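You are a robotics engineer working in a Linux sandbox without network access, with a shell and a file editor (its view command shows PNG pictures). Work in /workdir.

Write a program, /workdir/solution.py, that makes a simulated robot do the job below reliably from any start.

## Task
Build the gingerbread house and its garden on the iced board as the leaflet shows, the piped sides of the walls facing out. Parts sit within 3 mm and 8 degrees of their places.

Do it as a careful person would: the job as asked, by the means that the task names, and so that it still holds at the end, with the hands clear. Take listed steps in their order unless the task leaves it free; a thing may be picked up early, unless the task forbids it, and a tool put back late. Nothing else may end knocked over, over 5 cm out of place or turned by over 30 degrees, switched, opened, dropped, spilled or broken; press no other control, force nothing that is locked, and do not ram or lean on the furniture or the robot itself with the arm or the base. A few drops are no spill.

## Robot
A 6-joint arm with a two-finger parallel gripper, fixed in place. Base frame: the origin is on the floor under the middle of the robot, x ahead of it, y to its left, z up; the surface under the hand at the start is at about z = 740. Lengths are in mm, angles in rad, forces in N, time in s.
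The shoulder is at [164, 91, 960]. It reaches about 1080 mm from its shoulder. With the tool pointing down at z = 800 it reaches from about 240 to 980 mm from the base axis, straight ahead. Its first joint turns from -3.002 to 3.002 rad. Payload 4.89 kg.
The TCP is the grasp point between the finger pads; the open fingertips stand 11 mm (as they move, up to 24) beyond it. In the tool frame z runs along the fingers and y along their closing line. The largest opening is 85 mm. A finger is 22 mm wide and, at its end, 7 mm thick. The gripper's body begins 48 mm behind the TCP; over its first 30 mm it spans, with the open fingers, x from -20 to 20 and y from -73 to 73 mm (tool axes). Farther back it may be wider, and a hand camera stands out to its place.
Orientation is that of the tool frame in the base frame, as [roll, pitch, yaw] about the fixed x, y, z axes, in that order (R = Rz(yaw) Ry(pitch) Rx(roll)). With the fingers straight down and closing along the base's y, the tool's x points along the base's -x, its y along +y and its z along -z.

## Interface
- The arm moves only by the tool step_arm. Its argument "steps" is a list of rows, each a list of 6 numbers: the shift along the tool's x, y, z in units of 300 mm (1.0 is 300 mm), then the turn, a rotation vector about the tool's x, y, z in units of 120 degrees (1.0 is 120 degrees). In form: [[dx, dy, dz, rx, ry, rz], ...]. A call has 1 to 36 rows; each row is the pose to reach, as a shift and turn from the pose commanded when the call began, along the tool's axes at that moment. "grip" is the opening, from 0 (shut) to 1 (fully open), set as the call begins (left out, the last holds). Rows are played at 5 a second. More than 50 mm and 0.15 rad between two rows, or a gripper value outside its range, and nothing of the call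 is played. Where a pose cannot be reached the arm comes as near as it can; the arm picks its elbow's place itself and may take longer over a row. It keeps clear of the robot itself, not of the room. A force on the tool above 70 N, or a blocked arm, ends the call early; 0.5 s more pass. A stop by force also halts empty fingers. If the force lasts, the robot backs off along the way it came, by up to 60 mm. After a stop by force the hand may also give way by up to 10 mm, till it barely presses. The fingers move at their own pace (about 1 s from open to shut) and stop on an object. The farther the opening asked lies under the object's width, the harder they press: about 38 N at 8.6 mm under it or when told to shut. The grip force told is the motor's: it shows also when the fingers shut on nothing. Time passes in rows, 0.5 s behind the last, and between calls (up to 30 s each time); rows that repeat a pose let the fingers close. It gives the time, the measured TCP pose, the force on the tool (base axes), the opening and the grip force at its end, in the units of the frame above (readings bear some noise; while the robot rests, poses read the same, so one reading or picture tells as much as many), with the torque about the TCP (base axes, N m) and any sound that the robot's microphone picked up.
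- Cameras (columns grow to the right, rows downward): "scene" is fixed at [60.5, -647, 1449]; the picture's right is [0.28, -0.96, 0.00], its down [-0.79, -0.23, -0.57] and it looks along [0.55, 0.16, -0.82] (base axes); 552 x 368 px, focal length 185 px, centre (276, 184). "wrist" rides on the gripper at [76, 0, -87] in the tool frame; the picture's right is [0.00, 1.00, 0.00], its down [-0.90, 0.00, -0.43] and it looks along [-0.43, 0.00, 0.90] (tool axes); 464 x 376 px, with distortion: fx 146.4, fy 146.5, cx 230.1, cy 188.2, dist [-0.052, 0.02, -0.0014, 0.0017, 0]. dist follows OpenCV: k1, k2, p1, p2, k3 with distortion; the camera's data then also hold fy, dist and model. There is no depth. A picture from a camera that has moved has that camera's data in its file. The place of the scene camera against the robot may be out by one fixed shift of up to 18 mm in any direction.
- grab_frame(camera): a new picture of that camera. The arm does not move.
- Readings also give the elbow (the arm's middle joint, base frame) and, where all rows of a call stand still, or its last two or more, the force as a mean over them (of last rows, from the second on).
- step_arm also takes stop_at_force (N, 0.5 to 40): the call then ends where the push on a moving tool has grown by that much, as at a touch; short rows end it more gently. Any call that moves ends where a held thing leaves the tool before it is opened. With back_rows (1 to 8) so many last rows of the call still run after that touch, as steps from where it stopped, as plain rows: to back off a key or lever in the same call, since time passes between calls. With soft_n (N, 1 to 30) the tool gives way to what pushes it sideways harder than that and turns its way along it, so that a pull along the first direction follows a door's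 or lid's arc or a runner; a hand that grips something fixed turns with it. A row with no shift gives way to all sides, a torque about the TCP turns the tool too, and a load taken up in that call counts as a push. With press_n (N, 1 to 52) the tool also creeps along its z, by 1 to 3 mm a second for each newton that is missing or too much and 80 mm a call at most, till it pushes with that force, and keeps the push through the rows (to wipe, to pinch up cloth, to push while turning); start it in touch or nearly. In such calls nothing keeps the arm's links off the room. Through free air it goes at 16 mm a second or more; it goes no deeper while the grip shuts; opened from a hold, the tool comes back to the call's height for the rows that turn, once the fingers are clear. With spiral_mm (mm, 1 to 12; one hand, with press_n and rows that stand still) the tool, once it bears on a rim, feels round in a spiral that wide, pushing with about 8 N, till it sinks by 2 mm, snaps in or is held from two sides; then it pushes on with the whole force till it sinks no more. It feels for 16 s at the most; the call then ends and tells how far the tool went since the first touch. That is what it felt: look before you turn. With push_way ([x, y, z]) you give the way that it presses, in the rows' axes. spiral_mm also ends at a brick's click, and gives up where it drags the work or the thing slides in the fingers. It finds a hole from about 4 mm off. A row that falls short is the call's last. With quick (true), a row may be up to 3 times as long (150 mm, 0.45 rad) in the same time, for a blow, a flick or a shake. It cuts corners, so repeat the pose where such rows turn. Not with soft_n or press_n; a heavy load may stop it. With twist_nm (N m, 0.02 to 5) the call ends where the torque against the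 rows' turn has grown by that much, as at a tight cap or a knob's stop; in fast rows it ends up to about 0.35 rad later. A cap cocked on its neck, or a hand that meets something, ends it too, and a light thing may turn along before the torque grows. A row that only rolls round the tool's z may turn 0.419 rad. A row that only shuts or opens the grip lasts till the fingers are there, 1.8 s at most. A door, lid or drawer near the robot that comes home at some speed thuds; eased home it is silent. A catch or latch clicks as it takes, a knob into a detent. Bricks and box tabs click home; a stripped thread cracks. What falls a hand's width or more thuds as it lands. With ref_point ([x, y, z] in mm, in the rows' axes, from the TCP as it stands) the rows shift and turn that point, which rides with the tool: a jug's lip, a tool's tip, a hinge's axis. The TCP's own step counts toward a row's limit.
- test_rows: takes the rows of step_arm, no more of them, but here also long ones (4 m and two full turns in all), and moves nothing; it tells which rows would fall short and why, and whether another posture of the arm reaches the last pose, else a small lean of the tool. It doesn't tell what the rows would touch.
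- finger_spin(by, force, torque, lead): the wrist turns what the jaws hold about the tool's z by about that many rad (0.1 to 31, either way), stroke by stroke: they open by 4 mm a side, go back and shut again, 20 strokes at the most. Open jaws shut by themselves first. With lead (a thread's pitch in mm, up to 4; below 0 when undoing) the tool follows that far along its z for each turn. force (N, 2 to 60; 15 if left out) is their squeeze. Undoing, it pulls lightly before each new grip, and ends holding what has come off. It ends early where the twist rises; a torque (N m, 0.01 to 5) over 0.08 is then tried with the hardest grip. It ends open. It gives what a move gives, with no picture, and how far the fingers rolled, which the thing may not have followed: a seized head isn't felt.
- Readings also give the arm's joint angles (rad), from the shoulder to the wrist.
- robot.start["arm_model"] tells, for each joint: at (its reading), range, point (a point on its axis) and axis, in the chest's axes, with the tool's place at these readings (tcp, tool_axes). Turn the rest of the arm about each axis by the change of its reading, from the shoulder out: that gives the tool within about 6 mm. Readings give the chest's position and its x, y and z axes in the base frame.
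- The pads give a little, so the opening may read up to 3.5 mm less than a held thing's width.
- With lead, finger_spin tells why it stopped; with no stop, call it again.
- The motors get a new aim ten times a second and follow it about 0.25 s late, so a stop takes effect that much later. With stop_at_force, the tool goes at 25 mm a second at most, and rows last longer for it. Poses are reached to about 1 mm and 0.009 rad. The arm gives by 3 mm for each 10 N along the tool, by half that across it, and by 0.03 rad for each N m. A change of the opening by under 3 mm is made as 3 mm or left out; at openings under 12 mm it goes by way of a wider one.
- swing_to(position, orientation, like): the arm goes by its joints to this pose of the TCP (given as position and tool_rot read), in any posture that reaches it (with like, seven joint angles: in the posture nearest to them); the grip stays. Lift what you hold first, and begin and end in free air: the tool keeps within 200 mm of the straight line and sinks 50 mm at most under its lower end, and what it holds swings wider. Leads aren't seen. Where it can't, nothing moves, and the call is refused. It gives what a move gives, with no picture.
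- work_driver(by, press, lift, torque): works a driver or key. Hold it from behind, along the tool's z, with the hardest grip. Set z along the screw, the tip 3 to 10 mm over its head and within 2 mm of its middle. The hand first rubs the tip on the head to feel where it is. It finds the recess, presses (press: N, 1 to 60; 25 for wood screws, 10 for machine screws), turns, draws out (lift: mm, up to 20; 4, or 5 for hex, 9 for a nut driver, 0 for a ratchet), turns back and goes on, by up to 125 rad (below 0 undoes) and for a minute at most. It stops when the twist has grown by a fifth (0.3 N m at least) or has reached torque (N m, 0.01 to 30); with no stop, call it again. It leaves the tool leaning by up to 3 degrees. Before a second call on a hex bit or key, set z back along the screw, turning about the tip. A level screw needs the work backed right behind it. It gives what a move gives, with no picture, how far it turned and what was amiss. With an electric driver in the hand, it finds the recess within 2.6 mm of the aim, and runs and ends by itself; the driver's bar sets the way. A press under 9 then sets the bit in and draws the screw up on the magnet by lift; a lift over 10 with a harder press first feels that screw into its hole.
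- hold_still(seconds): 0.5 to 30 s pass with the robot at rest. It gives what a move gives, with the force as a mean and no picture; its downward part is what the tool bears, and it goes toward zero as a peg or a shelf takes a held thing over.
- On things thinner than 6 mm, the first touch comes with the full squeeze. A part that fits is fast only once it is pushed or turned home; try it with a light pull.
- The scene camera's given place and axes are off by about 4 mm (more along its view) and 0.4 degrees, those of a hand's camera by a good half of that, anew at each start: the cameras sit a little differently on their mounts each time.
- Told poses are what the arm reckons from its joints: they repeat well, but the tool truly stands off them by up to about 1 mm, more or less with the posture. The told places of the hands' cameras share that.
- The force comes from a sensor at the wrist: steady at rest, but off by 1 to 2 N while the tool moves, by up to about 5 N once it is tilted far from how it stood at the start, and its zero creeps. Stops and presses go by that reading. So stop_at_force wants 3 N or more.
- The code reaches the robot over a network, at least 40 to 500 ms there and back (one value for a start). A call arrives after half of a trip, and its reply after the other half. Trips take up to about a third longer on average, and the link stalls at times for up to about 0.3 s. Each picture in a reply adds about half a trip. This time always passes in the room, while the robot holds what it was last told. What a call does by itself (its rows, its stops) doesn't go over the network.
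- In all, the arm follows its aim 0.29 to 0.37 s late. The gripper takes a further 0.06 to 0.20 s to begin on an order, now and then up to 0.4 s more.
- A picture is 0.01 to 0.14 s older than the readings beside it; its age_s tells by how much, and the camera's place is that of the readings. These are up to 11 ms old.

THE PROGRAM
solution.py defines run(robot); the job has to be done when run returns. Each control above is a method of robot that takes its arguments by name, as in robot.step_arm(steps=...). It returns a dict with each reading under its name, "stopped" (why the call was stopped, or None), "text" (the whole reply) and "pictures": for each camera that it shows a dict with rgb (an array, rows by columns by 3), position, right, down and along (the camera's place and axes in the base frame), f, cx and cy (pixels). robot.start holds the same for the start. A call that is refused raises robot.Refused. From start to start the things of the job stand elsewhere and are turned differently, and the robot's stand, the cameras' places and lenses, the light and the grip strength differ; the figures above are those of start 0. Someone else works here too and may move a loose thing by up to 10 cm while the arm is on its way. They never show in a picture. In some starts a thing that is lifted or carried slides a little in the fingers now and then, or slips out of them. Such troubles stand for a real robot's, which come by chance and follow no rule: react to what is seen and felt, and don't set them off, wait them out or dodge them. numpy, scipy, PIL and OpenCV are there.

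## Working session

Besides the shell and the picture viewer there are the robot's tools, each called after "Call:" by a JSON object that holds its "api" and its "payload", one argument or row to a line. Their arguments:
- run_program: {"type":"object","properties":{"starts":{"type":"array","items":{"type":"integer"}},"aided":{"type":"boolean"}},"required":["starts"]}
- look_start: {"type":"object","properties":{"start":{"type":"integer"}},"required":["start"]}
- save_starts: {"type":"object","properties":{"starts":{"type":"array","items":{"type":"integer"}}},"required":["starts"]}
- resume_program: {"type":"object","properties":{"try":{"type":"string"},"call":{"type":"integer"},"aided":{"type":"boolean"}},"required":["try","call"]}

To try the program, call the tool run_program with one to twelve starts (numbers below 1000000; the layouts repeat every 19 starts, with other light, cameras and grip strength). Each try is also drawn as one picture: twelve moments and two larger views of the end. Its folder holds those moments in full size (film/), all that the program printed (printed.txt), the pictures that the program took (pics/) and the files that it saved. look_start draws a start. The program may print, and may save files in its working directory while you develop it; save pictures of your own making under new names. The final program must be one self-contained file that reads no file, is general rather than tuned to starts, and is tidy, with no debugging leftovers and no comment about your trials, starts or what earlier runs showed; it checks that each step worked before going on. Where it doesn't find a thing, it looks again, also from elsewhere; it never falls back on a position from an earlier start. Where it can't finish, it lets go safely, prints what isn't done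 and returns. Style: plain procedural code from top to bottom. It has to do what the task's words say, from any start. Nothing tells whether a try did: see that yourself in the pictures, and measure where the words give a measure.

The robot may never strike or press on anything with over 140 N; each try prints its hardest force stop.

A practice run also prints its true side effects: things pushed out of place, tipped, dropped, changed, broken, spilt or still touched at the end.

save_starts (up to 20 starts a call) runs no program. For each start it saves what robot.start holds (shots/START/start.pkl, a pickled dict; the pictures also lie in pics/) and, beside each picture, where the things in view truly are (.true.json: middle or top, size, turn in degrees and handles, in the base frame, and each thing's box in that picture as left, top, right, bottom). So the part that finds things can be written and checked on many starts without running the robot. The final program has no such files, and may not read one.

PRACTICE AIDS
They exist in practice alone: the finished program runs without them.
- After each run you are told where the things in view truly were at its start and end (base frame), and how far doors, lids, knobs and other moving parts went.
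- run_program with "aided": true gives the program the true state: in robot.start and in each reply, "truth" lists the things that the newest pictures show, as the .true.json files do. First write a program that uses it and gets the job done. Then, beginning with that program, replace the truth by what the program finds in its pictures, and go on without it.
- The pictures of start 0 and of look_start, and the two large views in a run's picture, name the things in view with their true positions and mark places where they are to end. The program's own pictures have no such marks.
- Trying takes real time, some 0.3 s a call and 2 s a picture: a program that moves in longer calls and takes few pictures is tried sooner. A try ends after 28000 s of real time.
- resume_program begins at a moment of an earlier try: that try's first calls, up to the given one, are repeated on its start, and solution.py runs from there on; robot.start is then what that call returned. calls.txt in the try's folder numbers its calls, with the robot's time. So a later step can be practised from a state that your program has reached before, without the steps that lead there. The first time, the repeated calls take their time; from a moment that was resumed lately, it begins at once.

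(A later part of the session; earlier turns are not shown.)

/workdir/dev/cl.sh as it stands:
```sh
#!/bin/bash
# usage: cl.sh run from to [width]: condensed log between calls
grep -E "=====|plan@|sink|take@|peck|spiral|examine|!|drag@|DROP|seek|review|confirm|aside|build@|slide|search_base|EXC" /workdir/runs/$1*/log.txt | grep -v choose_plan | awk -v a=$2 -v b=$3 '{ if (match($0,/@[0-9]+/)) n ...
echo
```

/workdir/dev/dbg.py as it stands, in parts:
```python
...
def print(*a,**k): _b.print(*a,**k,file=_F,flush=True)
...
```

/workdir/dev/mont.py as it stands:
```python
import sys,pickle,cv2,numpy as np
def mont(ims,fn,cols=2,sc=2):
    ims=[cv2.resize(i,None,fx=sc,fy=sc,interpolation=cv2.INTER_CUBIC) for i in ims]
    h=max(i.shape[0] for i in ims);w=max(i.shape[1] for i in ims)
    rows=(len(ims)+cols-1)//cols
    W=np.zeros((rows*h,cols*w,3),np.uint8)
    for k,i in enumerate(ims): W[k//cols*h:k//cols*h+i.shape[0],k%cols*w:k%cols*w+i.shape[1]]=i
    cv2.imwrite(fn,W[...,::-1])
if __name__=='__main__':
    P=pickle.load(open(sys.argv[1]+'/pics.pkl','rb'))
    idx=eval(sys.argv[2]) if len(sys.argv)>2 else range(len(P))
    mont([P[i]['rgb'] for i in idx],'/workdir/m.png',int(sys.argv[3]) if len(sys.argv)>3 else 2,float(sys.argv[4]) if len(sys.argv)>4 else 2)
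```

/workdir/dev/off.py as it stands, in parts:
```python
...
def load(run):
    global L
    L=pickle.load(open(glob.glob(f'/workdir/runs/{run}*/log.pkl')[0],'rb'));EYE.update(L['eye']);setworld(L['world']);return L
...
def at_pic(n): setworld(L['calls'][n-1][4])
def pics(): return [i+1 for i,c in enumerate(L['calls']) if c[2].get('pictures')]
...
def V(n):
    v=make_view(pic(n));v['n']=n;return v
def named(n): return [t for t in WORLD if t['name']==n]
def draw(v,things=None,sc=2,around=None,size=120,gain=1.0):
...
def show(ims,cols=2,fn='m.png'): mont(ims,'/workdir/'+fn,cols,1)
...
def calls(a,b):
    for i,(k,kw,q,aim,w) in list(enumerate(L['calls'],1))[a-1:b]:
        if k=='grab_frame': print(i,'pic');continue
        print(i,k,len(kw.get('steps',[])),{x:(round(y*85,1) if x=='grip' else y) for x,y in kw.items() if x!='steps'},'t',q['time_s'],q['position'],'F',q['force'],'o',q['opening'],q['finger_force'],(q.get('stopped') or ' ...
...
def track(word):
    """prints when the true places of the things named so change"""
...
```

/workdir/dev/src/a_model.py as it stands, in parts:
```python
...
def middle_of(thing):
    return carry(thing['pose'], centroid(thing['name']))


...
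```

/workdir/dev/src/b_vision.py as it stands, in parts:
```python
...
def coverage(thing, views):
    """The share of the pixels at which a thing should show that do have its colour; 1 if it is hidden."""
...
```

View /workdir/runs/040_start266/film.png

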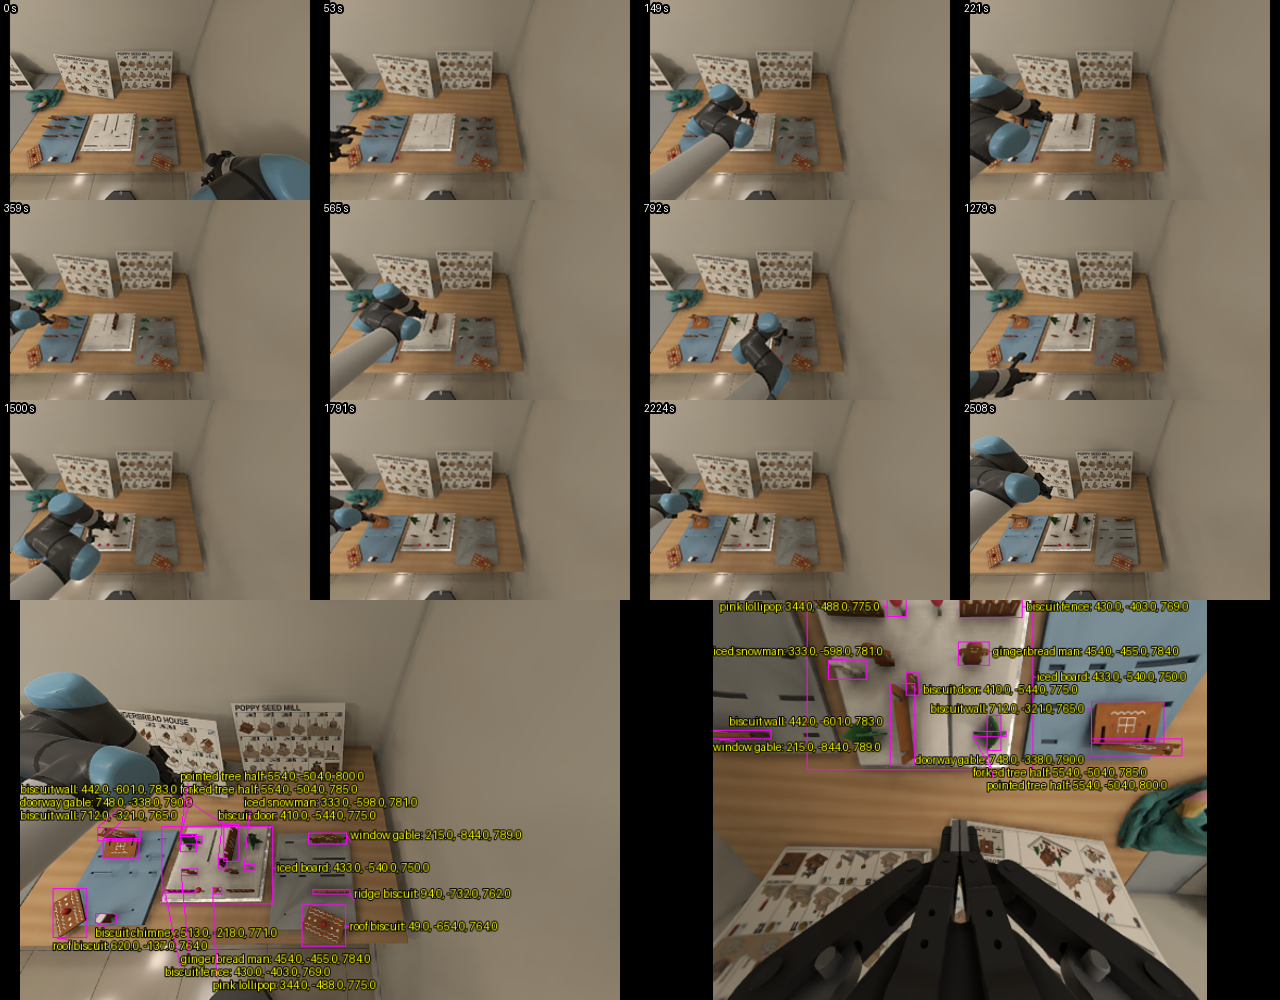

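```bash
cd /workdir && grep -n -E "snowman" runs/040_start266/log.txt | sed -n 1,400p | grep -E "examine|fit|sight" | cut -c1-190 | sed -n '8,16p'; echo; dev/cl.sh 040_start271 100 935 520 | grep -v -E "^===== [a-z ]* [0-9]* \|$" | grep -E "door|DROP|review|roof"
```

```text
423:  sightings@341: snowman [] 
424:     fit snowman [339, 341] share 0.04 d [ 3.6  3.4  2.9  2.4 -4.7  2.5] (91.8,-867.7,877.8 yaw 1.9 tilt 129.0)
425:     fit snowman [339, 341] share 0.06 d [-2.8  8.3  3.8  5.8  3.2  2.8] (124.3,-903.3,848.3 yaw -165.7 tilt 62.3)
426:  sightings@346: snowman [] 
427:     fit snowman [339, 341, 344, 346] share 0.05 d [-7.4  0.8  1.8  2.2  8.1 -2.4] (87.0,-869.6,872.1 yaw 11.1 tilt 123.2)
428:     fit snowman [339, 341, 344, 346] share 0.04 d [-1.8 -1.1 -1.1 -1.5  0.5 -7.7] (130.1,-900.6,838.1 yaw 173.0 tilt 50.7)
429:  examine@346: snowman None None cpu 6
430:  sightings@350: snowman [] cpu 12
431:  sightings@354: snowman [] cpu 12

 plan@107 cost 1.8 w 6 180.0>180.0 goal (558,-611,760 -135/0) [56, 28] | take@111: o 4.1 f 38.3  | ! 114 ['heard: thud'] | DROP-door (557,-611,937 -135/179) | examine@127: doorway gable (632,-532,761 -135/0)  | seek@127: seek-door  | review@135: none  |
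===== doorway gable 135 | examine@143: doorway gable (632,-532,761 -135/0)  |
 plan@143 cost 3.3 w 6 179.9>180.0 goal (776,-289,744 -135/0) [10.0] | take@147: o 4.1 f 38.8  | s1.2  | examine@163: doorway gable (776,-288,744 -135/0) blue rack  |
 plan@182 cost 4.0 w 6 179.9>180.0 goal (527,-607,750.0 134/0) [10] | take@186: o 4.4 f 38.1  | DROP-door (548,-543,908.9 156/179) | examine@202: door (578,-488,759.1 170/0)  | seek@202: seek-door  | review@210: none  |
===== door 210 | examine@218: door (578,-487,759.1 172/0)  |
 plan@218 cost 3.4 w 6 179.4>180.0 goal (777,-289,744 -135/0) [10.0] | take@222: o 4.1 f 38.0  | s-0.6  | examine@238: door (776,-289,744 -135/0) blue rack  |
 plan@238 cost 3.9 w 6 179.6>180.0 goal (527,-607,750.0 134/0) [10] | take@240: miss-door  |
 plan@244 cost 4.9 w 6 165.0>165.0 goal (527,-607,750.0 134/0) [10] | take@246: miss-door  | drag@250: drag-door-NONE  |
 plan@250 cost 4.1 w 6 179.4>180.0 goal (527,-607,750 -45/0) [10] | take@252: miss-door  |
 plan@256 cost 5.3 w 6 165.0>165.0 goal (527,-607,750 -45/0) [10] | take@258: miss-door  |
 plan@262 cost 7.2 w 6 150.0>150.0 goal (527,-607,750 -45/0) [10] | take@264: miss-door  |
 plan@268 cost 7.1 w 6 165.0>165.0 goal (527,-607,750.0 134/0) [10] | take@270: miss-door  | build@274: FAIL-door  |
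===== roof 274 | examine@279: roof (68,-712,754.0 148/0)  |
 plan@279 cost 7.5 w 66 180.0>140.0 goal (564,-661,828.4 134/40) [] | take@283: o 64.9 f 10.9  | DROP-roof (556,-670,923 -45/140) | examine@295: roof (468,-710,760.0 100/0)  | seek@295: seek-roof  | review@304: none  |
===== roof 304 | examine@308: roof (468,-710,760.0 100/0)  |
===== roof 323 | examine@328: roof (666,-145,754 -99/0)  |
 plan@387 cost 1.8 w 6 179.7>180.0 goal (515,-724,750 -135/0) [10] | take@391: o 4.1 f 38.6  | DROP-fork (515,-724,855 -135/179) | examine@410: forked tree (515,-724,750 -134/0)  | seek@410: seek-fork  | review@420: none  |
 plan@509 cost 2.0 w 6 180.0>180.0 goal (475,-615,750 -135/0) [10] | take@513: o 3.7 f 37.8  | DROP-man (475,-615,852.6 44/179) | examine@535: man (475,-617,748.4 44/1)  | seek@535: seek-man  | review@543: none  |
 plan@693 cost 6.3 w 6 150.0>150.0 goal (527,-608,750.0 134/0) [10] | take@695: miss-door  |
 plan@699 cost 8.0 w 6 165.0>165.0 goal (527,-608,750.0 134/0) [10] | take@703: o 4.1 f 38.3  | ! 706 ['heard: thud'] | DROP-door (539,-574,959 -37/166) | examine@719: door (597,-500,769 -119/88)  | seek@719: seek-door  | review@728: none  |
===== door 728 | examine@736: door (598,-500,769 -105/89)  | choose_drag@736: (583,-488,806.3 110/180) [37.59 13.68 0. ]  | drag@741: drag-door  | examine@749: door (610,-487,763.0 59/90)  |
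 plan@749 cost 11.9 w 24 160.0>160.0 goal (553,-285,757.0 134/90) [] | take@754: o 23.1 f 18.8  | s-0.4  | examine@769: door (552,-287,757.0 135/90)  |
 plan@769 cost 11.4 w 24 135.0>135.0 goal (744,-244,744 -135/0) [10.0] | take@774: o 23.1 f 15.6  | s7.8  | peck@796: ok [ 1.56 -1.41]  | s-0.9  | examine@807: door (742,-241,745.9 45/18)  |
 plan@807 cost 3.0 w 6 161.3>180.0 goal (744,-243,744.0 44/0) [10.0] | take@809: miss-door  | examine@817: door (742,-241,745 -135/18)  | drag@817: drag-door-NONE  |
 plan@817 cost 3.2 w 6 161.8>180.0 goal (744,-243,744 -135/0) [10.0] | take@819: miss-door  | examine@827: door (742,-241,745 -134/18)  |
 plan@827 cost 3.9 w 6 156.5>165.0 goal (744,-243,744 -135/0) [10.0] | take@829: miss-door  | examine@837: door (742,-241,745 -135/18)  |
 plan@837 cost 4.2 w 6 156.7>165.0 goal (744,-243,744.0 44/0) [10.0] | take@839: miss-door  | examine@847: door (742,-241,745 -135/18)  |
 plan@847 cost 4.5 w 6 156.7>165.0 goal (744,-243,744 -135/0) [10.0] | take@851: o 4.1 f 37.3  | s0.4  | examine@866: door (747,-240,742.6 42/6)  |
 plan@866 cost 5.9 w 6 170.9>165.0 goal (527,-607,750.0 134/0) [10] | take@868: miss-door  | examine@877: door (743,-242,744.0 44/0) blue rack  | build@877: FAIL-door  |
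 plan@881 cost 4.7 w 6 165.0>165.0 goal (527,-607,750 -45/0) [10] | take@883: miss-door  |
 plan@887 cost 6.5 w 6 150.0>150.0 goal (527,-607,750 -45/0) [10] | take@889: miss-door  | drag@893: drag-door-NONE  |
 plan@893 cost 6.2 w 6 165.0>165.0 goal (527,-607,750.0 134/0) [10] | take@895: miss-door  |
 plan@899 cost 7.4 w 6 150.0>150.0 goal (527,-607,750.0 134/0) [10] | take@901: miss-door  |
 plan@905 cost 8.9 w 6 165.0>165.0 goal (527,-607,750.0 134/0) [10] | take@909: o 4.1 f 37.6  | s-0.3  | build@921: done [1.3 0.5]  | review@934: none  |EVENTS DROP-door seek-door det-door DROP-door seek-door det-door miss-door miss-door drag-door-NONE miss-door miss-door miss-door miss-door FAIL-door DROP-roof seek-roof DROP-fork seek-fork DROP-man seek-man str str det-loll miss-door DROP-door seek-door NOPLAN-door drag-door det-door det-door det-door miss-door det-door drag-door-NONE miss-door det-door miss-door 
```

View /workdir/runs/040_start271/film.png

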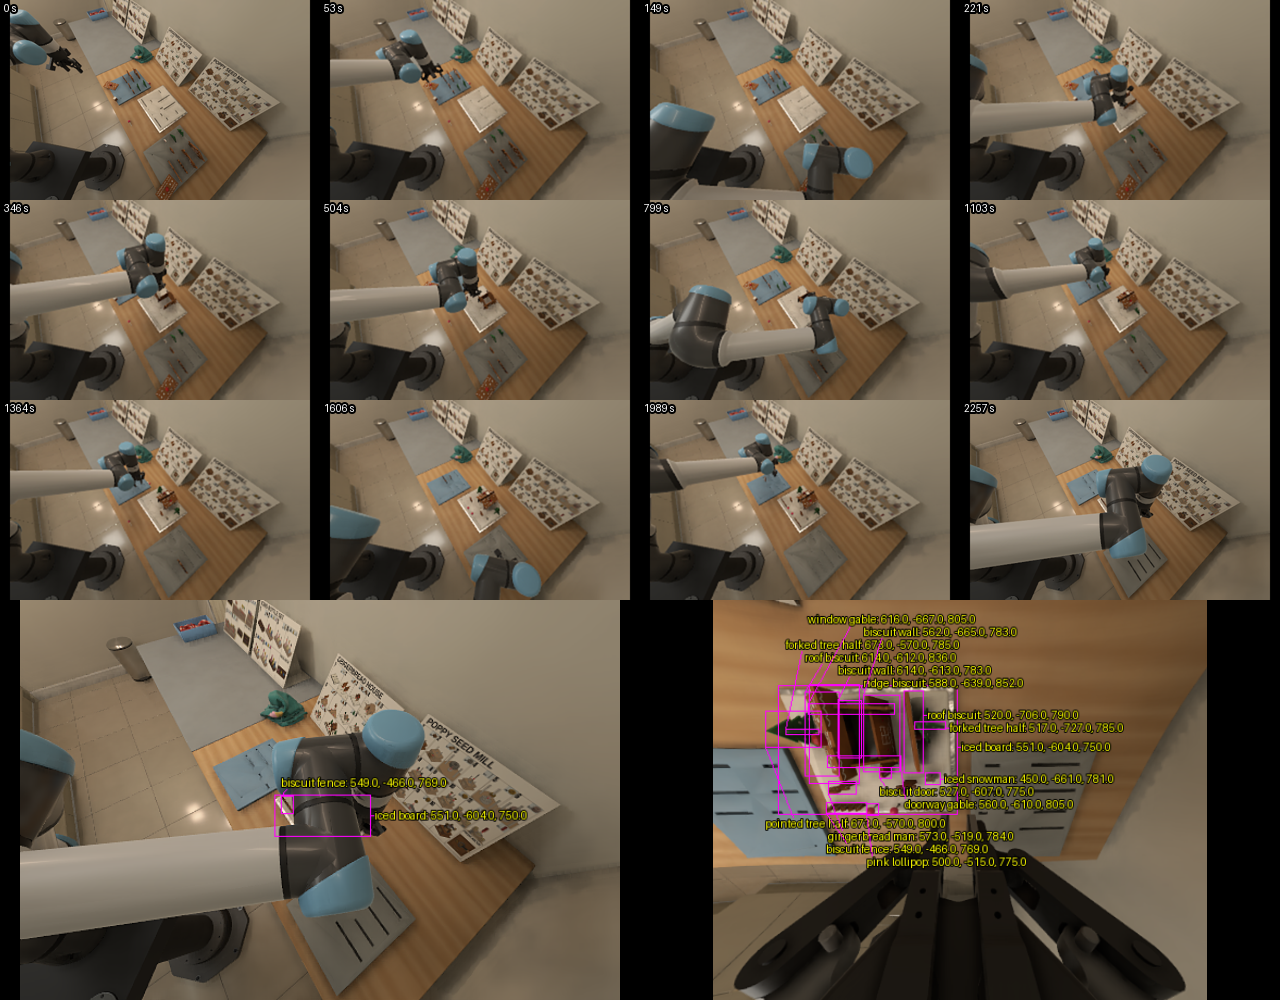

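```bash
cd /workdir && cat > /tmp/a.py <<'E'
exec(open('dev/off.py').read())
load('040_start271'); track('roof'); track('chimney'); track('ridge')
calls(700,709)
ims=[]
for n in (239,245,809,867):
    while n not in pics(): n+=1
    at_pic(n); t=named('door')[0]; v=V(n); print(n,coverage(t,[v]))
    ims.append(draw(v,[t],4,middle_of(t),80))
for n in [p for p in pics() if p>922][-4:]:
    at_pic(n); t=named('ridge')[0]; ims.append(draw(V(n),named('roof')+named('chimney')+[t],3,middle_of(t),320/3))
show(ims,4)
E
python /tmp/a.py; awk '/build@921/{f=1} f' runs/040_start271/log.txt | grep -E "roof|chim|ridge" | cut -c1-170 | head; grep -n "def coverage" -A22 dev/src/b_vision.py
```

```text
  1 roof biscuit [ 666. -144.  764.] -99.0 0
  1 roof biscuit [  69. -712.  764.] 148.0 0
  284 roof biscuit [  69. -712.  780.] 148.0 0
  285 roof biscuit [ 447. -676.  896.] 138.0 31
  286 roof biscuit [ 469. -710.  770.] 101.0 0
  313 roof biscuit [ 469. -710.  786.] 101.0 0
  314 roof biscuit [ 560. -666.  881.] 134.0 40
  316 roof biscuit [ 560. -666.  856.] 134.0 40
  317 roof biscuit [ 560. -666.  836.] 134.0 40
  333 roof biscuit [ 666. -144.  780.] -100.0 0
  334 roof biscuit [ 613. -614.  880.] -45.0 40
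  336 roof biscuit [ 613. -613.  856.] -45.0 40
  337 roof biscuit [ 613. -613.  836.] -46.0 40
  912 roof biscuit [ 524. -702.  792.] 136.0 97
  913 roof biscuit [ 520. -706.  790.] 137.0 108
  1 biscuit chimney [ 540. -241.  771.] -22.0 0
  372 biscuit chimney [ 539. -241.  787.] -22.0 0
  373 biscuit chimney [ 587. -640.  923.] 44.0 0
  375 biscuit chimney [ 586. -640.  899.] 45.0 0
  376 biscuit chimney [ 586. -640.  872.] 45.0 0
  912 biscuit chimney [ 644. -570.  771.] -162.0 88
  1 ridge biscuit [ 156. -742.  762.] -135.0 0
  353 ridge biscuit [ 156. -742.  778.] -135.0 0
  354 ridge biscuit [ 587. -639.  905.] -46.0 0
  356 ridge biscuit [ 586. -639.  880.] -46.0 0
  357 ridge biscuit [ 586. -640.  851.] -46.0 0
700 step_arm 28 {'grip': 15.0} t 1693.9 [760.3, -305.0, 831.2] F [1.1, -0.2, -0.2] o 15.0 0.0 
701 pic
702 step_arm 11 {'stop_at_force': 5} t 1697.3 [767.5, -297.6, 792.3] F [1.4, -0.4, -0.3] o 15.0 0.1 
703 step_arm 3 {'grip': 0.0} t 1699.4 [767.5, -297.6, 792.3] F [1.4, -0.2, 0.4] o 4.1 38.3 
704 step_arm 2 {} t 1700.7 [767.5, -297.2, 808.0] F [1.1, -0.1, -0.6] o 4.1 38.0 
705 step_arm 10 {} t 1703.6 [601.4, -499.1, 907.4] F [1.4, 0.3, -0.4] o 4.1 37.5 
706 step_arm 4 {'grip': 11.1} t 1705.4 [539.1, -574.8, 959.9] F [0.6, -0.1, -0.8] o 10.9 0.0 
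707 step_arm 3 {'grip': 42.0} t 1706.9 [539.2, -574.6, 999.8] F [0.5, 0.1, -1.0] o 42.2 0.0 
708 step_arm 5 {} t 1708.8 [456.2, -567.2, 942.9] F [1.3, -0.4, 0.1] o 42.2 0.0 
709 pic
240 0.1791044776119403
246 0.18385650224215247
809 0.33505154639175255
868 0.27403846153846156
     fit chimney [923, 925, 927, 930] share 0.15 d [-0.2  0.3 -0.4 -0.1 -0.1 -0.3] (585.5,-640.5,872.6 yaw 44.4 tilt 1.2)
  coverage@934: chimney 0.75 
     fit roof [923, 925, 927, 930] share 0.48 d [-0.3  1.5  0.8  0.2 -0.2 -0.1] (609.0,-617.3,828.5 yaw -46.1 tilt 40.2)
  coverage@934: roof 0.63 
     fit roof [923, 925, 927, 930] share 0.00 d [-0.2  0.   0.   0.  -0.   0. ] (565.3,-662.1,828.4 yaw 134.3 tilt 39.5)
  coverage@934: roof 0.39 
EVENTS DROP-door seek-door det-door DROP-door seek-door det-door miss-door miss-door drag-door-NONE miss-door miss-door miss-door miss-door FAIL-door DROP-roof seek-roof 
236:def coverage(thing, views):
237-    """The share of the pixels at which a thing should show that do have its colour; 1 if it is hidden."""
238-    hits = total = 10
239-    for view in views:
240-        depth, colour = render(view, [thing])
241-        shown = (colour >= 0) & (colour < GREY) & view['open'] & (depth < render(view, WORLD)[0] + 0.1)
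242-        hits += (view['maps'][:, shown][colour[shown], np.arange(shown.sum())] > 0.3).sum()
243-        total += shown.sum()
244-    return hits / total
245-
246-
```

View /workdir/m.png

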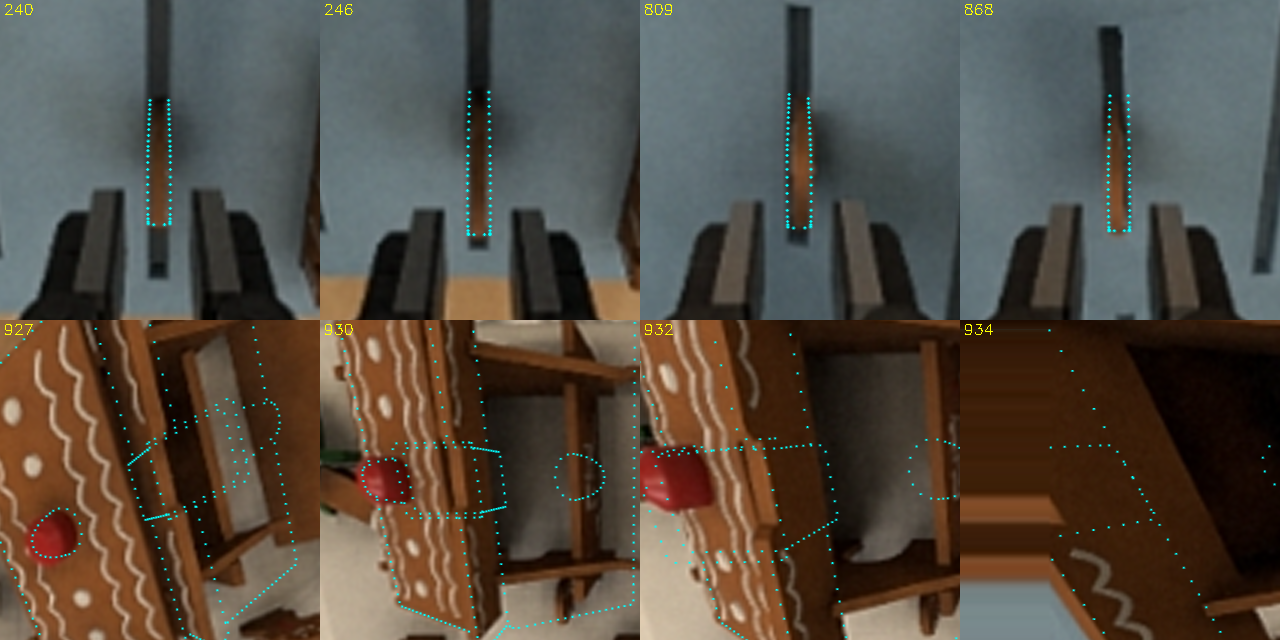

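```bash
cd /workdir && dev/cl.sh 040_start274 240 900 400 | grep -v -E "^===== [a-z ]* [0-9]* \|$" | cut -c1-330 | head -40;  cat > /tmp/a.py <<'E'
exec(open('dev/off.py').read())
load('040_start274'); track('roof'); track('ridge')
E
python /tmp/a.py | cut -c1-70 | paste - - -
```

```text
 take@240: o 5.1 f 20.8  | s-0.3  | build@251: done [1.6 0.4]  |
 plan@255 cost 3.9 w 6 180.0>180.0 goal (415,-405,750.0 131/0) [10] | take@259: o 5.5 f 20.3  | s0.1  | build@271: done [0.5 0.5]  |
===== roof 271 | examine@275: roof (57,-516,754.0 55/0)  |
 plan@275 cost 7.6 w 66 180.0>140.0 goal (449,-460,828.4 131/40) [] | take@279: o 65.2 f 6.3  | s-0.6  | build@290: done [1.2 0.8]  |
===== roof 290 | examine@294: roof (584,-38,754.0 176/0)  |
 plan@294 cost 7.6 w 66 180.0>140.0 goal (494,-420,828.4 131/40) [] | take@298: o 65.2 f 6.2  | s-0.1  | build@309: done [1.2 0.4]  |
 plan@313 cost 6.5 w 6 165.0>165.0 goal (472,-440,832 -48/0) [17, 7] | take@317: o 6.1 f 20.8  | DROP-ridg (482,-451,937.9 131/164) | examine@333: ridge None  | examine@341: ridge None  | examine@353: ridge None  | examine@361: ridge None  | examine@373: ridge None  | examine@381: ridge None  | examine@397: ridge None  | examine
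===== ridge 441 | examine@453: ridge (405,-416,805.3 59/86)  | seek@453: seek-ridg  |
 plan@453 cost 12.3 w 6 156.7>180.0 goal (740,-195,802 -79/90) [10.0] | take@458: miss-ridg  | examine@466: ridge None  | examine@478: ridge (419,-505,755.2 74/86)  | seek@478: seek-ridg  | drag@478: drag-ridg-NONE  | examine@487: ridge (414,-493,799 -107/71)  |
 plan@487 cost 9.8 w 37 159.4>135.0 goal (137,-683,802 -52/90) [10.0] | take@492: miss-ridg  | examine@500: ridge (443,-512,811.9 72/109)  |
 plan@500 cost 9.4 w 37 155.3>142.0 goal (181,-723,802.0 127/90) [10.0] | take@505: miss-ridg  | examine@515: ridge (434,-505,812.2 72/113)  | build@515: FAIL-ridg  |
===== forked tree 515 | examine@523: ridge (405,-488,795 -107/71)  |
 plan@523 cost 8.8 w 37 155.8>142.0 goal (209,-698,802 -52/90) [10.0] | take@528: miss-ridg  | drag@528: drag-ridg-NONE  | put_aside@528: aside-ridg  |
 plan@532 cost 2.4 w 6 180.0>180.0 goal (396,-521,750 -138/0) [10] | take@536: o 5.1 f 20.1  | DROP-fork (397,-519,906 -137/179) | examine@556: forked tree (353,-527,763 -19/92)  | seek@556: seek-fork  | review@564: none  |
===== forked tree 564 | examine@572: ridge (405,-488,795 -108/71)  |
 plan@572 cost 10.0 w 37 161.8>125.0 goal (66,-605,802 -52/90) [10.0] | take@577: miss-ridg  | choose_drag@577: (420,-497,836.0 140/180) [-15.32 12.86 0. ]  | drag@582: drag-ridg  | examine@590: ridge (412,-490,799 -104/67)  | put_aside@590: aside-ridg  | examine@599: forked tree (353,-527,763.9 160/93)  |
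 plan@599 cost 8.8 w 35 175.9>180.0 goal (654,16,757 -52/90) [] | take@604: o 34.0 f 9.4  | ! 606 stopped in row 24: the held thing left the tool; the commanded pose is [] | DROP-fork (648,-38,828 -162/179) | examine@619: forked tree (560,-90,757 -97/90)  | seek@619: seek-fork  | review@627: none  |
===== forked tree 627 | examine@635: ridge (403,-484,795 -104/62)  |
 plan@635 cost 8.8 w 37 149.1>142.0 goal (208,-698,802 -52/90) [10.0] | take@640: miss-ridg  | choose_drag@640: (417,-493,845.1 160/180) [-46.98 17.1 0. ]  | drag@645: drag-ridg  | examine@653: ridge (403,-487,795.5 75/70)  | put_aside@653: aside-ridg  |
 plan@657 cost 2.9 w 6 179.8>180.0 goal (397,-521,750 -138/0) [10] | take@661: o 5.5 f 20.4  | s45.5  | s25.3  | slide_in_fingers@673: 25.3  | s11.6  | ! 676 stopped in row 5: it sank and bears again, or is held from two sides; [] | spiral@676: ok  | s6.9  | confirm@686: unconf-fork  | examine@695: forked tree None  | examine@70
 plan@708 cost 6.2 w 6 148.1>138.7 goal (206,-701,752.3 42/33) [10.0] | take@712: o 5.5 f 20.4  | s-0.2  | examine@727: forked tree (208,-698,744 -136/0) grey rack  |
 plan@727 cost 2.9 w 6 179.7>180.0 goal (397,-520,750 -138/0) [10] | take@731: o 5.5 f 20.3  | s47.7  | s35.2  | slide_in_fingers@743: 35.2  | s13.9  | spiral@746: ok  | s5.0  | confirm@754: unconf-fork  | examine@762: forked tree None  | examine@775: forked tree (275,-517,754 -110/97)  | seek@775: seek-fork  |
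 plan@775 cost 12.6 w 70 162.6>180.0 goal (654,17,757 -51/90) [] | take@781: o 66.3 f 11.9  | s-1.0  | examine@799: forked tree (652,14,757 -52/90)  |
 plan@799 cost 11.7 w 35 128.0>142.0 goal (721,-133,744 -141/0) [10.0] | take@804: o 34.0 f 9.4  | s0.5  | examine@819: forked tree (720,-132,744 -141/0) blue rack  |
 plan@819 cost 3.1 w 6 179.4>180.0 goal (399,-519,750 -137/0) [10] | take@823: o 5.5 f 20.6  | s47.2  | s35.4  | slide_in_fingers@835: 35.4  | s12.2  | spiral@839: ok  | s7.0  | confirm@847: unconf-fork  | examine@855: forked tree None  | examine@868: forked tree (287,-492,746 -155/90)  | seek@868: seek-fork  |
 plan@868 cost 10.1 w 70 173.8>180.0 goal (653,17,757 -51/90) [] | take@874: o 66.9 f 11.0  | s-1.3  | examine@891: forked tree (654,13,757.0 128/90)  |
 plan@891 cost 11.8 w 35 128.0>142.0 goal (721,-133,744.0 38/0) [10.0] | take@896: o 34.4 f 9.2  |

  1 roof biscuit [585. -38. 764.] 176.0 0	  1 roof biscuit [  57. -516.  764.] 55.0 0	  280 roof biscuit [  57. -516.  780.] 55.0 0
  281 roof biscuit [ 445. -466.  881.] 132.0 40	  283 roof biscuit [ 445. -466.  856.] 132.0 40	  284 roof biscuit [ 444. -465.  836.] 132.0 40
  299 roof biscuit [586. -38. 780.] 176.0 0	  300 roof biscuit [ 499. -416.  880.] 132.0 40	  302 roof biscuit [ 500. -416.  856.] 132.0 40
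  303 roof biscuit [ 501. -416.  836.] 132.0 40	  456 roof biscuit [ 439. -469.  841.] 121.0 41	  458 roof biscuit [ 421. -502.  807.] 72.0 39
  667 roof biscuit [ 424. -498.  807.] 74.0 41	  673 roof biscuit [ 423. -493.  810.] 79.0 43	  744 roof biscuit [ 427. -492.  811.] 78.0 47
  746 roof biscuit [ 503. -412.  836.] 133.0 40	  832 roof biscuit [ 429. -500.  806.] 70.0 40	  837 roof biscuit [ 431. -496.  809.] 71.0 43
  839 roof biscuit [ 504. -408.  836.] 133.0 41	  839 roof biscuit [ 436. -498.  808.] 66.0 42	  917 roof biscuit [ 432. -507.  806.] 61.0 38
  928 roof biscuit [ 444. -510.  810.] 48.0 44	  931 roof biscuit [ 429. -532.  798.] 42.0 32	  991 roof biscuit [ 419. -548.  770.] 34.0 0
  1014 roof biscuit [ 411. -559.  788.] 30.0 40	  1017 roof biscuit [ 425. -556.  769.] 24.0 0	  1694 roof biscuit [ 429. -558.  770.] 25.0 0
  1769 roof biscuit [ 422. -592.  767.] 22.0 28	  1770 roof biscuit [ 426. -602.  763.] 26.0 25	  1892 roof biscuit [ 430. -622.  753.] 25.0 6
  1985 roof biscuit [ 436. -634.  749.] 24.0 0	  1 ridge biscuit [  80. -594.  762.] -137.0 0	  318 ridge biscuit [  80. -594.  779.] -137.0 1
  319 ridge biscuit [ 440. -452.  917.] -55.0 2	  320 ridge biscuit [ 453. -444.  852.] -41.0 51	  456 ridge biscuit [ 448. -447.  855.] -42.0 55
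  458 ridge biscuit [ 414. -639.  746.] -121.0 98	  664 ridge biscuit [ 418. -641.  746.] -123.0 96	  1693 ridge biscuit [ 419. -641.  759.] -125.0 90
  1694 ridge biscuit [ 341. -570.  805.] 156.0 90	  1695 ridge biscuit [ 336. -568.  764.] 154.0 96	  1769 ridge biscuit [ 324. -595.  757.] 125.0 90
```

```bash
cd /workdir && for d in runs/0*_start*; do if [ -f $d/log.txt ] && ! grep -q -E "_INJ|KINDS|def restore" $d/solution.py; then n=$(grep -c "left the tool" $d/log.txt); echo -n "${d#runs/}:$n "; fi; done; echo; cat > /tmp/a.py <<'E'
exec(open('dev/off.py').read())
for d in sorted(glob.glob('runs/0*_start*')):
    if not os.path.exists(d+'/log.pkl') or int(d[5:8])<19: continue
    s=open(d+'/solution.py').read()
    if 'def restore' in s: continue
    inj='_INJ' in s or 'KINDS' in s
    if 'left the tool' not in open(d+'/log.txt').read(): continue
    try: L=pickle.load(open(d+'/log.pkl','rb'))
    except: continue
    C=L['calls']; out=[]
    for i,c in enumerate(C):
        if 'left the tool' in (c[2].get('stopped') or ''):
            j=max(k for k in range(i) if C[k][1].get('grip') is not None and len(C[k][1].get('steps',[]))==3 and C[k][2]['finger_force']>2)
            if c[2]['finger_force']>1.2 and c[2]['opening']>1.5: continue
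            p=[p for p in L['plans'] if p.get('n',0)<=i+1 and p['plan']]
            nm=p[-1]['name'] if p else '?'
            g=p[-1]['plan'] if p else None
            pos=np.array(c[2]['position']); 
            out.append('%s dt%.0f c%d from%.0f to%.0f z%.0f'%(nm[:4],c[2]['time_s']-C[j][2]['time_s'],i-j,np.linalg.norm(pos[:2]-C[j][2]['position'][:2]),np.linalg.norm(pos[:2]-(g['goal']@g['hand'])[:2,3]) if g and 'hand' in g else -1,pos[2]))
    print(d[5:],'INJ' if inj else '',out)
E
python /tmp/a.py
```

```text
015_start13:0 015_start15:0 015_start3:0 015_start7:0 015_start8:0 015_start9:0 016_start12:4 016_start8:0 017_start8:0 018_start18:0 019_start190:0 019_start191:0 019_start192:1 019_start193:0 019_start194:0 019_start195:0 019_start196:0 019_start197:0 019_start199:0 019_start200:1 019_start201:0 019_start203:0 020_start197:0 021_start209:0 021_start218:2 022_start231:0 022_start233:3 022_start234:0 022_start235:0 022_start238:6 022_start239:1 022_start241:0 022_start244:0 023_start231:0 023_start235:0 033_start247:0 033_start249:2 033_start251:1 033_start253:4 033_start254:3 033_start256:0 033_start257:0 033_start260:2 Traceback (most recent call last):
  File "/tmp/a.py", line 15, in <module>
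    p=[p for p in L['plans'] if p.get('n',0)<=i+1 and p['plan']]
                  ~^^^^^^^^^
KeyError: 'plans'
```

```bash
cd /workdir && sed -i "s/L\['plans'\]/L.get('plans',[])/" /tmp/a.py && python /tmp/a.py; for s in 249 251 253 254 260; do tail -1 runs/033_start$s/log.txt | cut -c1-300; done
```

```text
019_start192  ['? dt3 c3 from28 to-1 z860']
019_start200  ['? dt4 c3 from113 to-1 z906']
021_start218  ['roof dt11 c7 from94 to525 z943']
022_start233  ['wall dt3 c2 from94 to269 z902', 'roof dt5 c2 from481 to8 z899', 'poin dt3 c2 from33 to151 z860']
022_start238  ['roof dt45 c26 from614 to414 z773', 'roof dt29 c15 from1 to2 z854', 'roof dt4 c2 from0 to5 z853', 'roof dt248 c108 from451 to522 z788']
022_start239  ['loll dt43 c17 from293 to80 z764']
033_start249  ['poin dt3 c2 from30 to125 z889', 'snow dt3 c2 from120 to1 z854']
033_start251  ['ridg dt2 c1 from0 to422 z812']
033_start253  ['loll dt74 c53 from415 to63 z765', 'loll dt1 c1 from0 to63 z775', 'loll dt1 c1 from0 to62 z777', 'loll dt1 c1 from0 to63 z778']
033_start254  ['poin dt4 c2 from244 to65 z984', 'man dt5 c2 from227 to0 z859', 'loll dt4 c2 from223 to0 z849']
033_start260  ['loll dt3 c2 from28 to46 z850', 'loll dt8 c4 from347 to1 z820']
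036_start266 INJ ['roof dt5 c2 from349 to44 z925', 'fork dt3 c2 from48 to160 z868', 'fork dt4 c2 from63 to83 z886']
036_start267 INJ ['poin dt22 c13 from117 to2 z810', 'poin dt1 c1 from0 to116 z796', 'poin dt5 c2 from96 to23 z876', 'poin dt1 c1 from0 to117 z796', 'poin dt2 c1 from0 to169 z780', 'poin dt1 c1 from0 to65 z796', 'poin dt1 c1 from0 to23 z795', 'poin dt28 c18 from17 to4 z804', 'poin dt24 c15 from66 to2 z808', 'poin dt31 c20 from63 to5 z801', 'poin dt1 c1 from0 to66 z797', 'poin dt24 c15 from59 to5 z808', 'poin dt1 c1 from0 to60 z795', 'poin dt1 c1 from0 to58 z795', 'poin dt1 c1 from0 to54 z796', 'poin dt1 c1 from0 to50 z795', 'poin dt1 c1 from0 to44 z797', 'poin dt18 c11 from41 to2 z808', 'poin dt22 c13 from68 to1 z807', 'poin dt1 c1 from1 to70 z797', 'poin dt17 c10 from69 to1 z805', 'poin dt22 c13 from69 to2 z808', 'poin dt32 c21 from63 to3 z808', 'poin dt29 c19 from66 to3 z808', 'poin dt1 c1 from0 to66 z797', 'poin dt4 c2 from43 to25 z855', 'poin dt6 c2 from69 to0 z837']
036_start269 INJ ['door dt5 c2 from57 to53 z839']
037_start266 INJ ['wind dt8 c4 from375 to3 z879', 'poin dt3 c2 from14 to150 z901']
037_start271 INJ ['wind dt8 c4 from345 to83 z918', 'wind dt7 c4 from106 to83 z918', 'wind dt21 c6 from53 to299 z824', 'wind dt5 c2 from20 to2 z823', 'wind dt15 c8 from88 to13 z849', 'wind dt14 c6 from111 to8 z852', 'wind dt12 c4 from9 to272 z825', 'wind dt12 c8 from30 to21 z844', 'wind dt16 c8 from69 to203 z851']
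040_start274 INJ ['fork dt7 c2 from630 to105 z828', 'fork dt1 c1 from2 to661 z788']
EVENTS DROP-poin seek-poin det-poin det-poin DROP-snow seek-snow-NONE FAIL-snow seek-snow-NONE FAIL-snow seek-snow-NONE FAIL-snow
EVENTS DROP-ridg seek-ridg str str
EVENTS det-chim unconf-loll seek-loll det-loll miss-loll det-loll DROP-loll seek-loll det-loll DROP-loll seek-loll det-loll DROP-loll seek-loll det-loll
EVENTS DROP-poin seek-poin det-poin det-poin det-poin det-poin DROP-man seek-man NOPLAN-man NOPLAN-man FAIL-man NOPLAN-man NOPLAN-man FAIL-man DROP-loll seek-loll det-loll str str NOPLAN-man NOPLAN-man FAIL-man NOPLAN-man NOPLAN-man FAIL-man NOPLAN-man NOPLAN-man FAIL-man NOPLAN-man NOPLAN-man FAIL-
EVENTS det-chim DROP-loll seek-loll str det-loll DROP-loll seek-loll str
```

```bash
cd /workdir && cat > /tmp/a.py <<'E'
exec(open('dev/off.py').read())
load('040_start274'); ims=[]
ps=[p for p in pics() if 320<p<454]
for n in ps[:4]+ps[-4:]:
    at_pic(n); v=V(n); ims.append(draw(v,[],3,(453,-444,852),320/3,1.3))
show(ims,4)
E
python /tmp/a.py; sed -n 1,135p dev/src/b_vision.py
```

```text
# ---------------------------------------------------------------- pictures

EYE = {'mount': np.eye(4), 'white': np.array([1.0, 0.9, 0.8])}


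def ramp(value, zero, one):
    return np.clip((value - zero) / (one - zero), 0, 1)


def colour_maps(rgb):
    """How much each pixel looks like each of the colours."""
    r, g, b = np.log(np.maximum(cv2.GaussianBlur(rgb, (0, 0), 0.6), 0) / EYE['white'] + 4).transpose(2, 0, 1)
    warm, yellow, light = r - g, g - b, np.minimum(np.minimum(r, g), b) / 0.4
    return np.array([
        ramp(warm, 0.28, 0.38) * ramp(warm, 1.2, 0.9) * ramp(yellow, 0.1, 0.3),
        ramp(warm, 0.8, 1.2) * ramp(yellow, -0.3, -0.1),
        ramp(warm, 0.5, 1.0) * ramp(yellow, 0.0, -0.25),
        ramp(warm, -0.1, -0.3) * ramp(yellow, 0.12, 0.3),
        ramp(warm, -0.05, -0.17) * ramp(yellow, 0.0, -0.1),
        ramp(abs(warm), 0.2, 0.08) * ramp(abs(yellow), 0.3, 0.14),
        light, -light, warm / 0.15, -warm / 0.1], np.float32)


def make_view(picture):
    """A picture freed of distortion, with its camera and a mask of what the fingers leave open."""
    rgb = picture['rgb'].astype(np.float32)
    lens = np.array([[picture['f'], 0, picture['cx']], [0, picture.get('fy', picture['f']), picture['cy']], [0, 0, 1]])
    hidden = np.ones(rgb.shape[:2], np.uint8)
    hidden[3:-3, 3:-3] = 0
    on_hand = 'dist' in picture
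    if on_hand:
        grid = cv2.initUndistortRectifyMap(lens, np.array(picture['dist'], float), None, lens, rgb.shape[1::-1], cv2.CV_32FC1)
        rgb = cv2.remap(rgb, *grid, cv2.INTER_CUBIC, borderMode=cv2.BORDER_REPLICATE)
        hidden = cv2.remap(hidden, *grid, cv2.INTER_NEAREST, borderValue=1) | hidden
        black = (cv2.blur(rgb, (3, 3)).max(2) < 50).astype(np.uint8)
        black[:int(picture['cy']) + 8] = 0
        hidden |= cv2.dilate(black, np.ones((7, 7), np.uint8))
        hidden[int(picture['cy']) + 90:] = 1
    axes = np.column_stack([picture['right'], picture['down'], picture['along']])
    return {'rgb': rgb, 'maps': colour_maps(rgb), 'open': hidden == 0, 'lens': lens, 'on_hand': on_hand,
            'told': frame(picture['position'], Rotation.from_matrix(axes).as_matrix())}


def camera(view):
    return view['told'] @ EYE['mount'] if view['on_hand'] else view['told']


def pixels(view, points):
    """Pixel places of points that are given in the camera's frame."""
    lens = view['lens']
    return points[..., :2] / np.maximum(points[..., 2:], 1.0) * lens.diagonal()[:2] + lens[:2, 2]


def project(view, points):
    return pixels(view, carry(inv(camera(view)), points))


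def at_height(view, pixel, z):
    """The point at height z that a pixel shows."""
    eye = camera(view)
    ray = eye[:3, :3] @ inv(view['lens']) @ np.r_[pixel, 1]
    return eye[:3, 3] + ray * (z - eye[2, 3]) / min(ray[2], -1e-3)


def index(view, places):
    height, width = view['open'].shape
    return (np.clip(places[..., 1] + 0.5, 0, height - 1).astype(int), np.clip(places[..., 0] + 0.5, 0, width - 1).astype(int))


def in_front(corners):
    """The part of a polygon that lies in front of the camera."""
    if corners[:, 2].min() > 10:
        return corners
    kept = []
    for a, b in zip(corners, np.roll(corners, -1, 0)):
        if a[2] > 10:
            kept.append(a)
        if (a[2] > 10) != (b[2] > 10):
            kept.append(a + (b - a) * (10 - a[2]) / (b[2] - a[2]))
    return np.array(kept).reshape(-1, 3)


def render(view, things):
    """The depth and the colour (-1 for none) that these things give each pixel."""
    height, width = view['open'].shape
    nearness, colour = np.full((height, width), 1e-4), np.full((height, width), -1)
    for thing in things:
        pose = inv(camera(view)) @ thing['pose']
        for body in SHAPES[thing['name']]:
            vertices, normals = carry(pose, body['vertices']), body['normals'] @ pose[:3, :3].T
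            for face, normal in zip(body['faces'], normals):
                offset = normal @ vertices[face[0]]
                corners = in_front(vertices[face]) if offset < -1e-3 else []
                if len(corners) < 3:
                    continue
                places = pixels(view, corners)
                u0, v0 = np.maximum(places.min(0), 0).astype(int)
                u1, v1 = np.minimum(places.max(0) + 2, (width, height)).astype(int)
                if u1 <= u0 or v1 <= v0:
                    continue
                mask = np.zeros((v1 - v0, u1 - u0), np.uint8)
                cv2.fillPoly(mask, [np.round((places - (u0, v0)) * 16).astype(np.int32)], 1, shift=4)
                a, b, c = normal @ inv(view['lens']) / offset
                near = np.clip(a * np.arange(u0, u1) + b * np.arange(v0, v1)[:, None] + c,
                               1 / corners[:, 2].max(), 1 / corners[:, 2].min())
                wins = (mask > 0) & (near > nearness[v0:v1, u0:u1])
                nearness[v0:v1, u0:u1][wins] = near[wins]
                colour[v0:v1, u0:u1][wins] = body['colour']
    return 1 / nearness, colour


def outline(edges, view, poses):
    """For each pose: the edge samples' pixels, outward normals, lengths (0 off the silhouette) and depths."""
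    poses = (inv(camera(view)) @ poses).astype(np.float32)
    edges = edges.astype(np.float32)
    axes, origin = poses[:, :3, :3].transpose(0, 2, 1), poses[:, None, :3, 3]
    points = edges[:, :3] @ axes + origin
    eye = -(axes @ origin.transpose(0, 2, 1))[..., 0]
    facing = [eye @ n.T > (n * edges[:, :3]).sum(1) for n in (edges[:, 6:9], edges[:, 9:12])]
    sign = (facing[0].astype(np.float32) - facing[1]) * (points[..., 2] > 15)
    places = pixels(view, points)
    along = pixels(view, points + edges[:, 3:6] @ axes) - places
    length = np.hypot(along[..., 0], along[..., 1]) + 1e-6
    normals = along[..., ::-1] * (-1, 1) * (sign / length)[..., None]
    return places, normals, length * abs(sign), np.maximum(points[..., 2], 15)


def likeness(edges, views, poses, probe):
    """For each pose, how well the silhouette parts the thing's colour from other colours (-1 to 1)."""
    colours, scores = edges[:, 12].astype(int), []
    for batch in np.array_split(poses, len(poses) * len(edges) // 200000 + 1):
        gain, total = 0.0, 15.0
        for view in views:
            places, normals, length, depth = outline(edges, view, batch)
            scale = view['lens'][0, 0] / depth
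```

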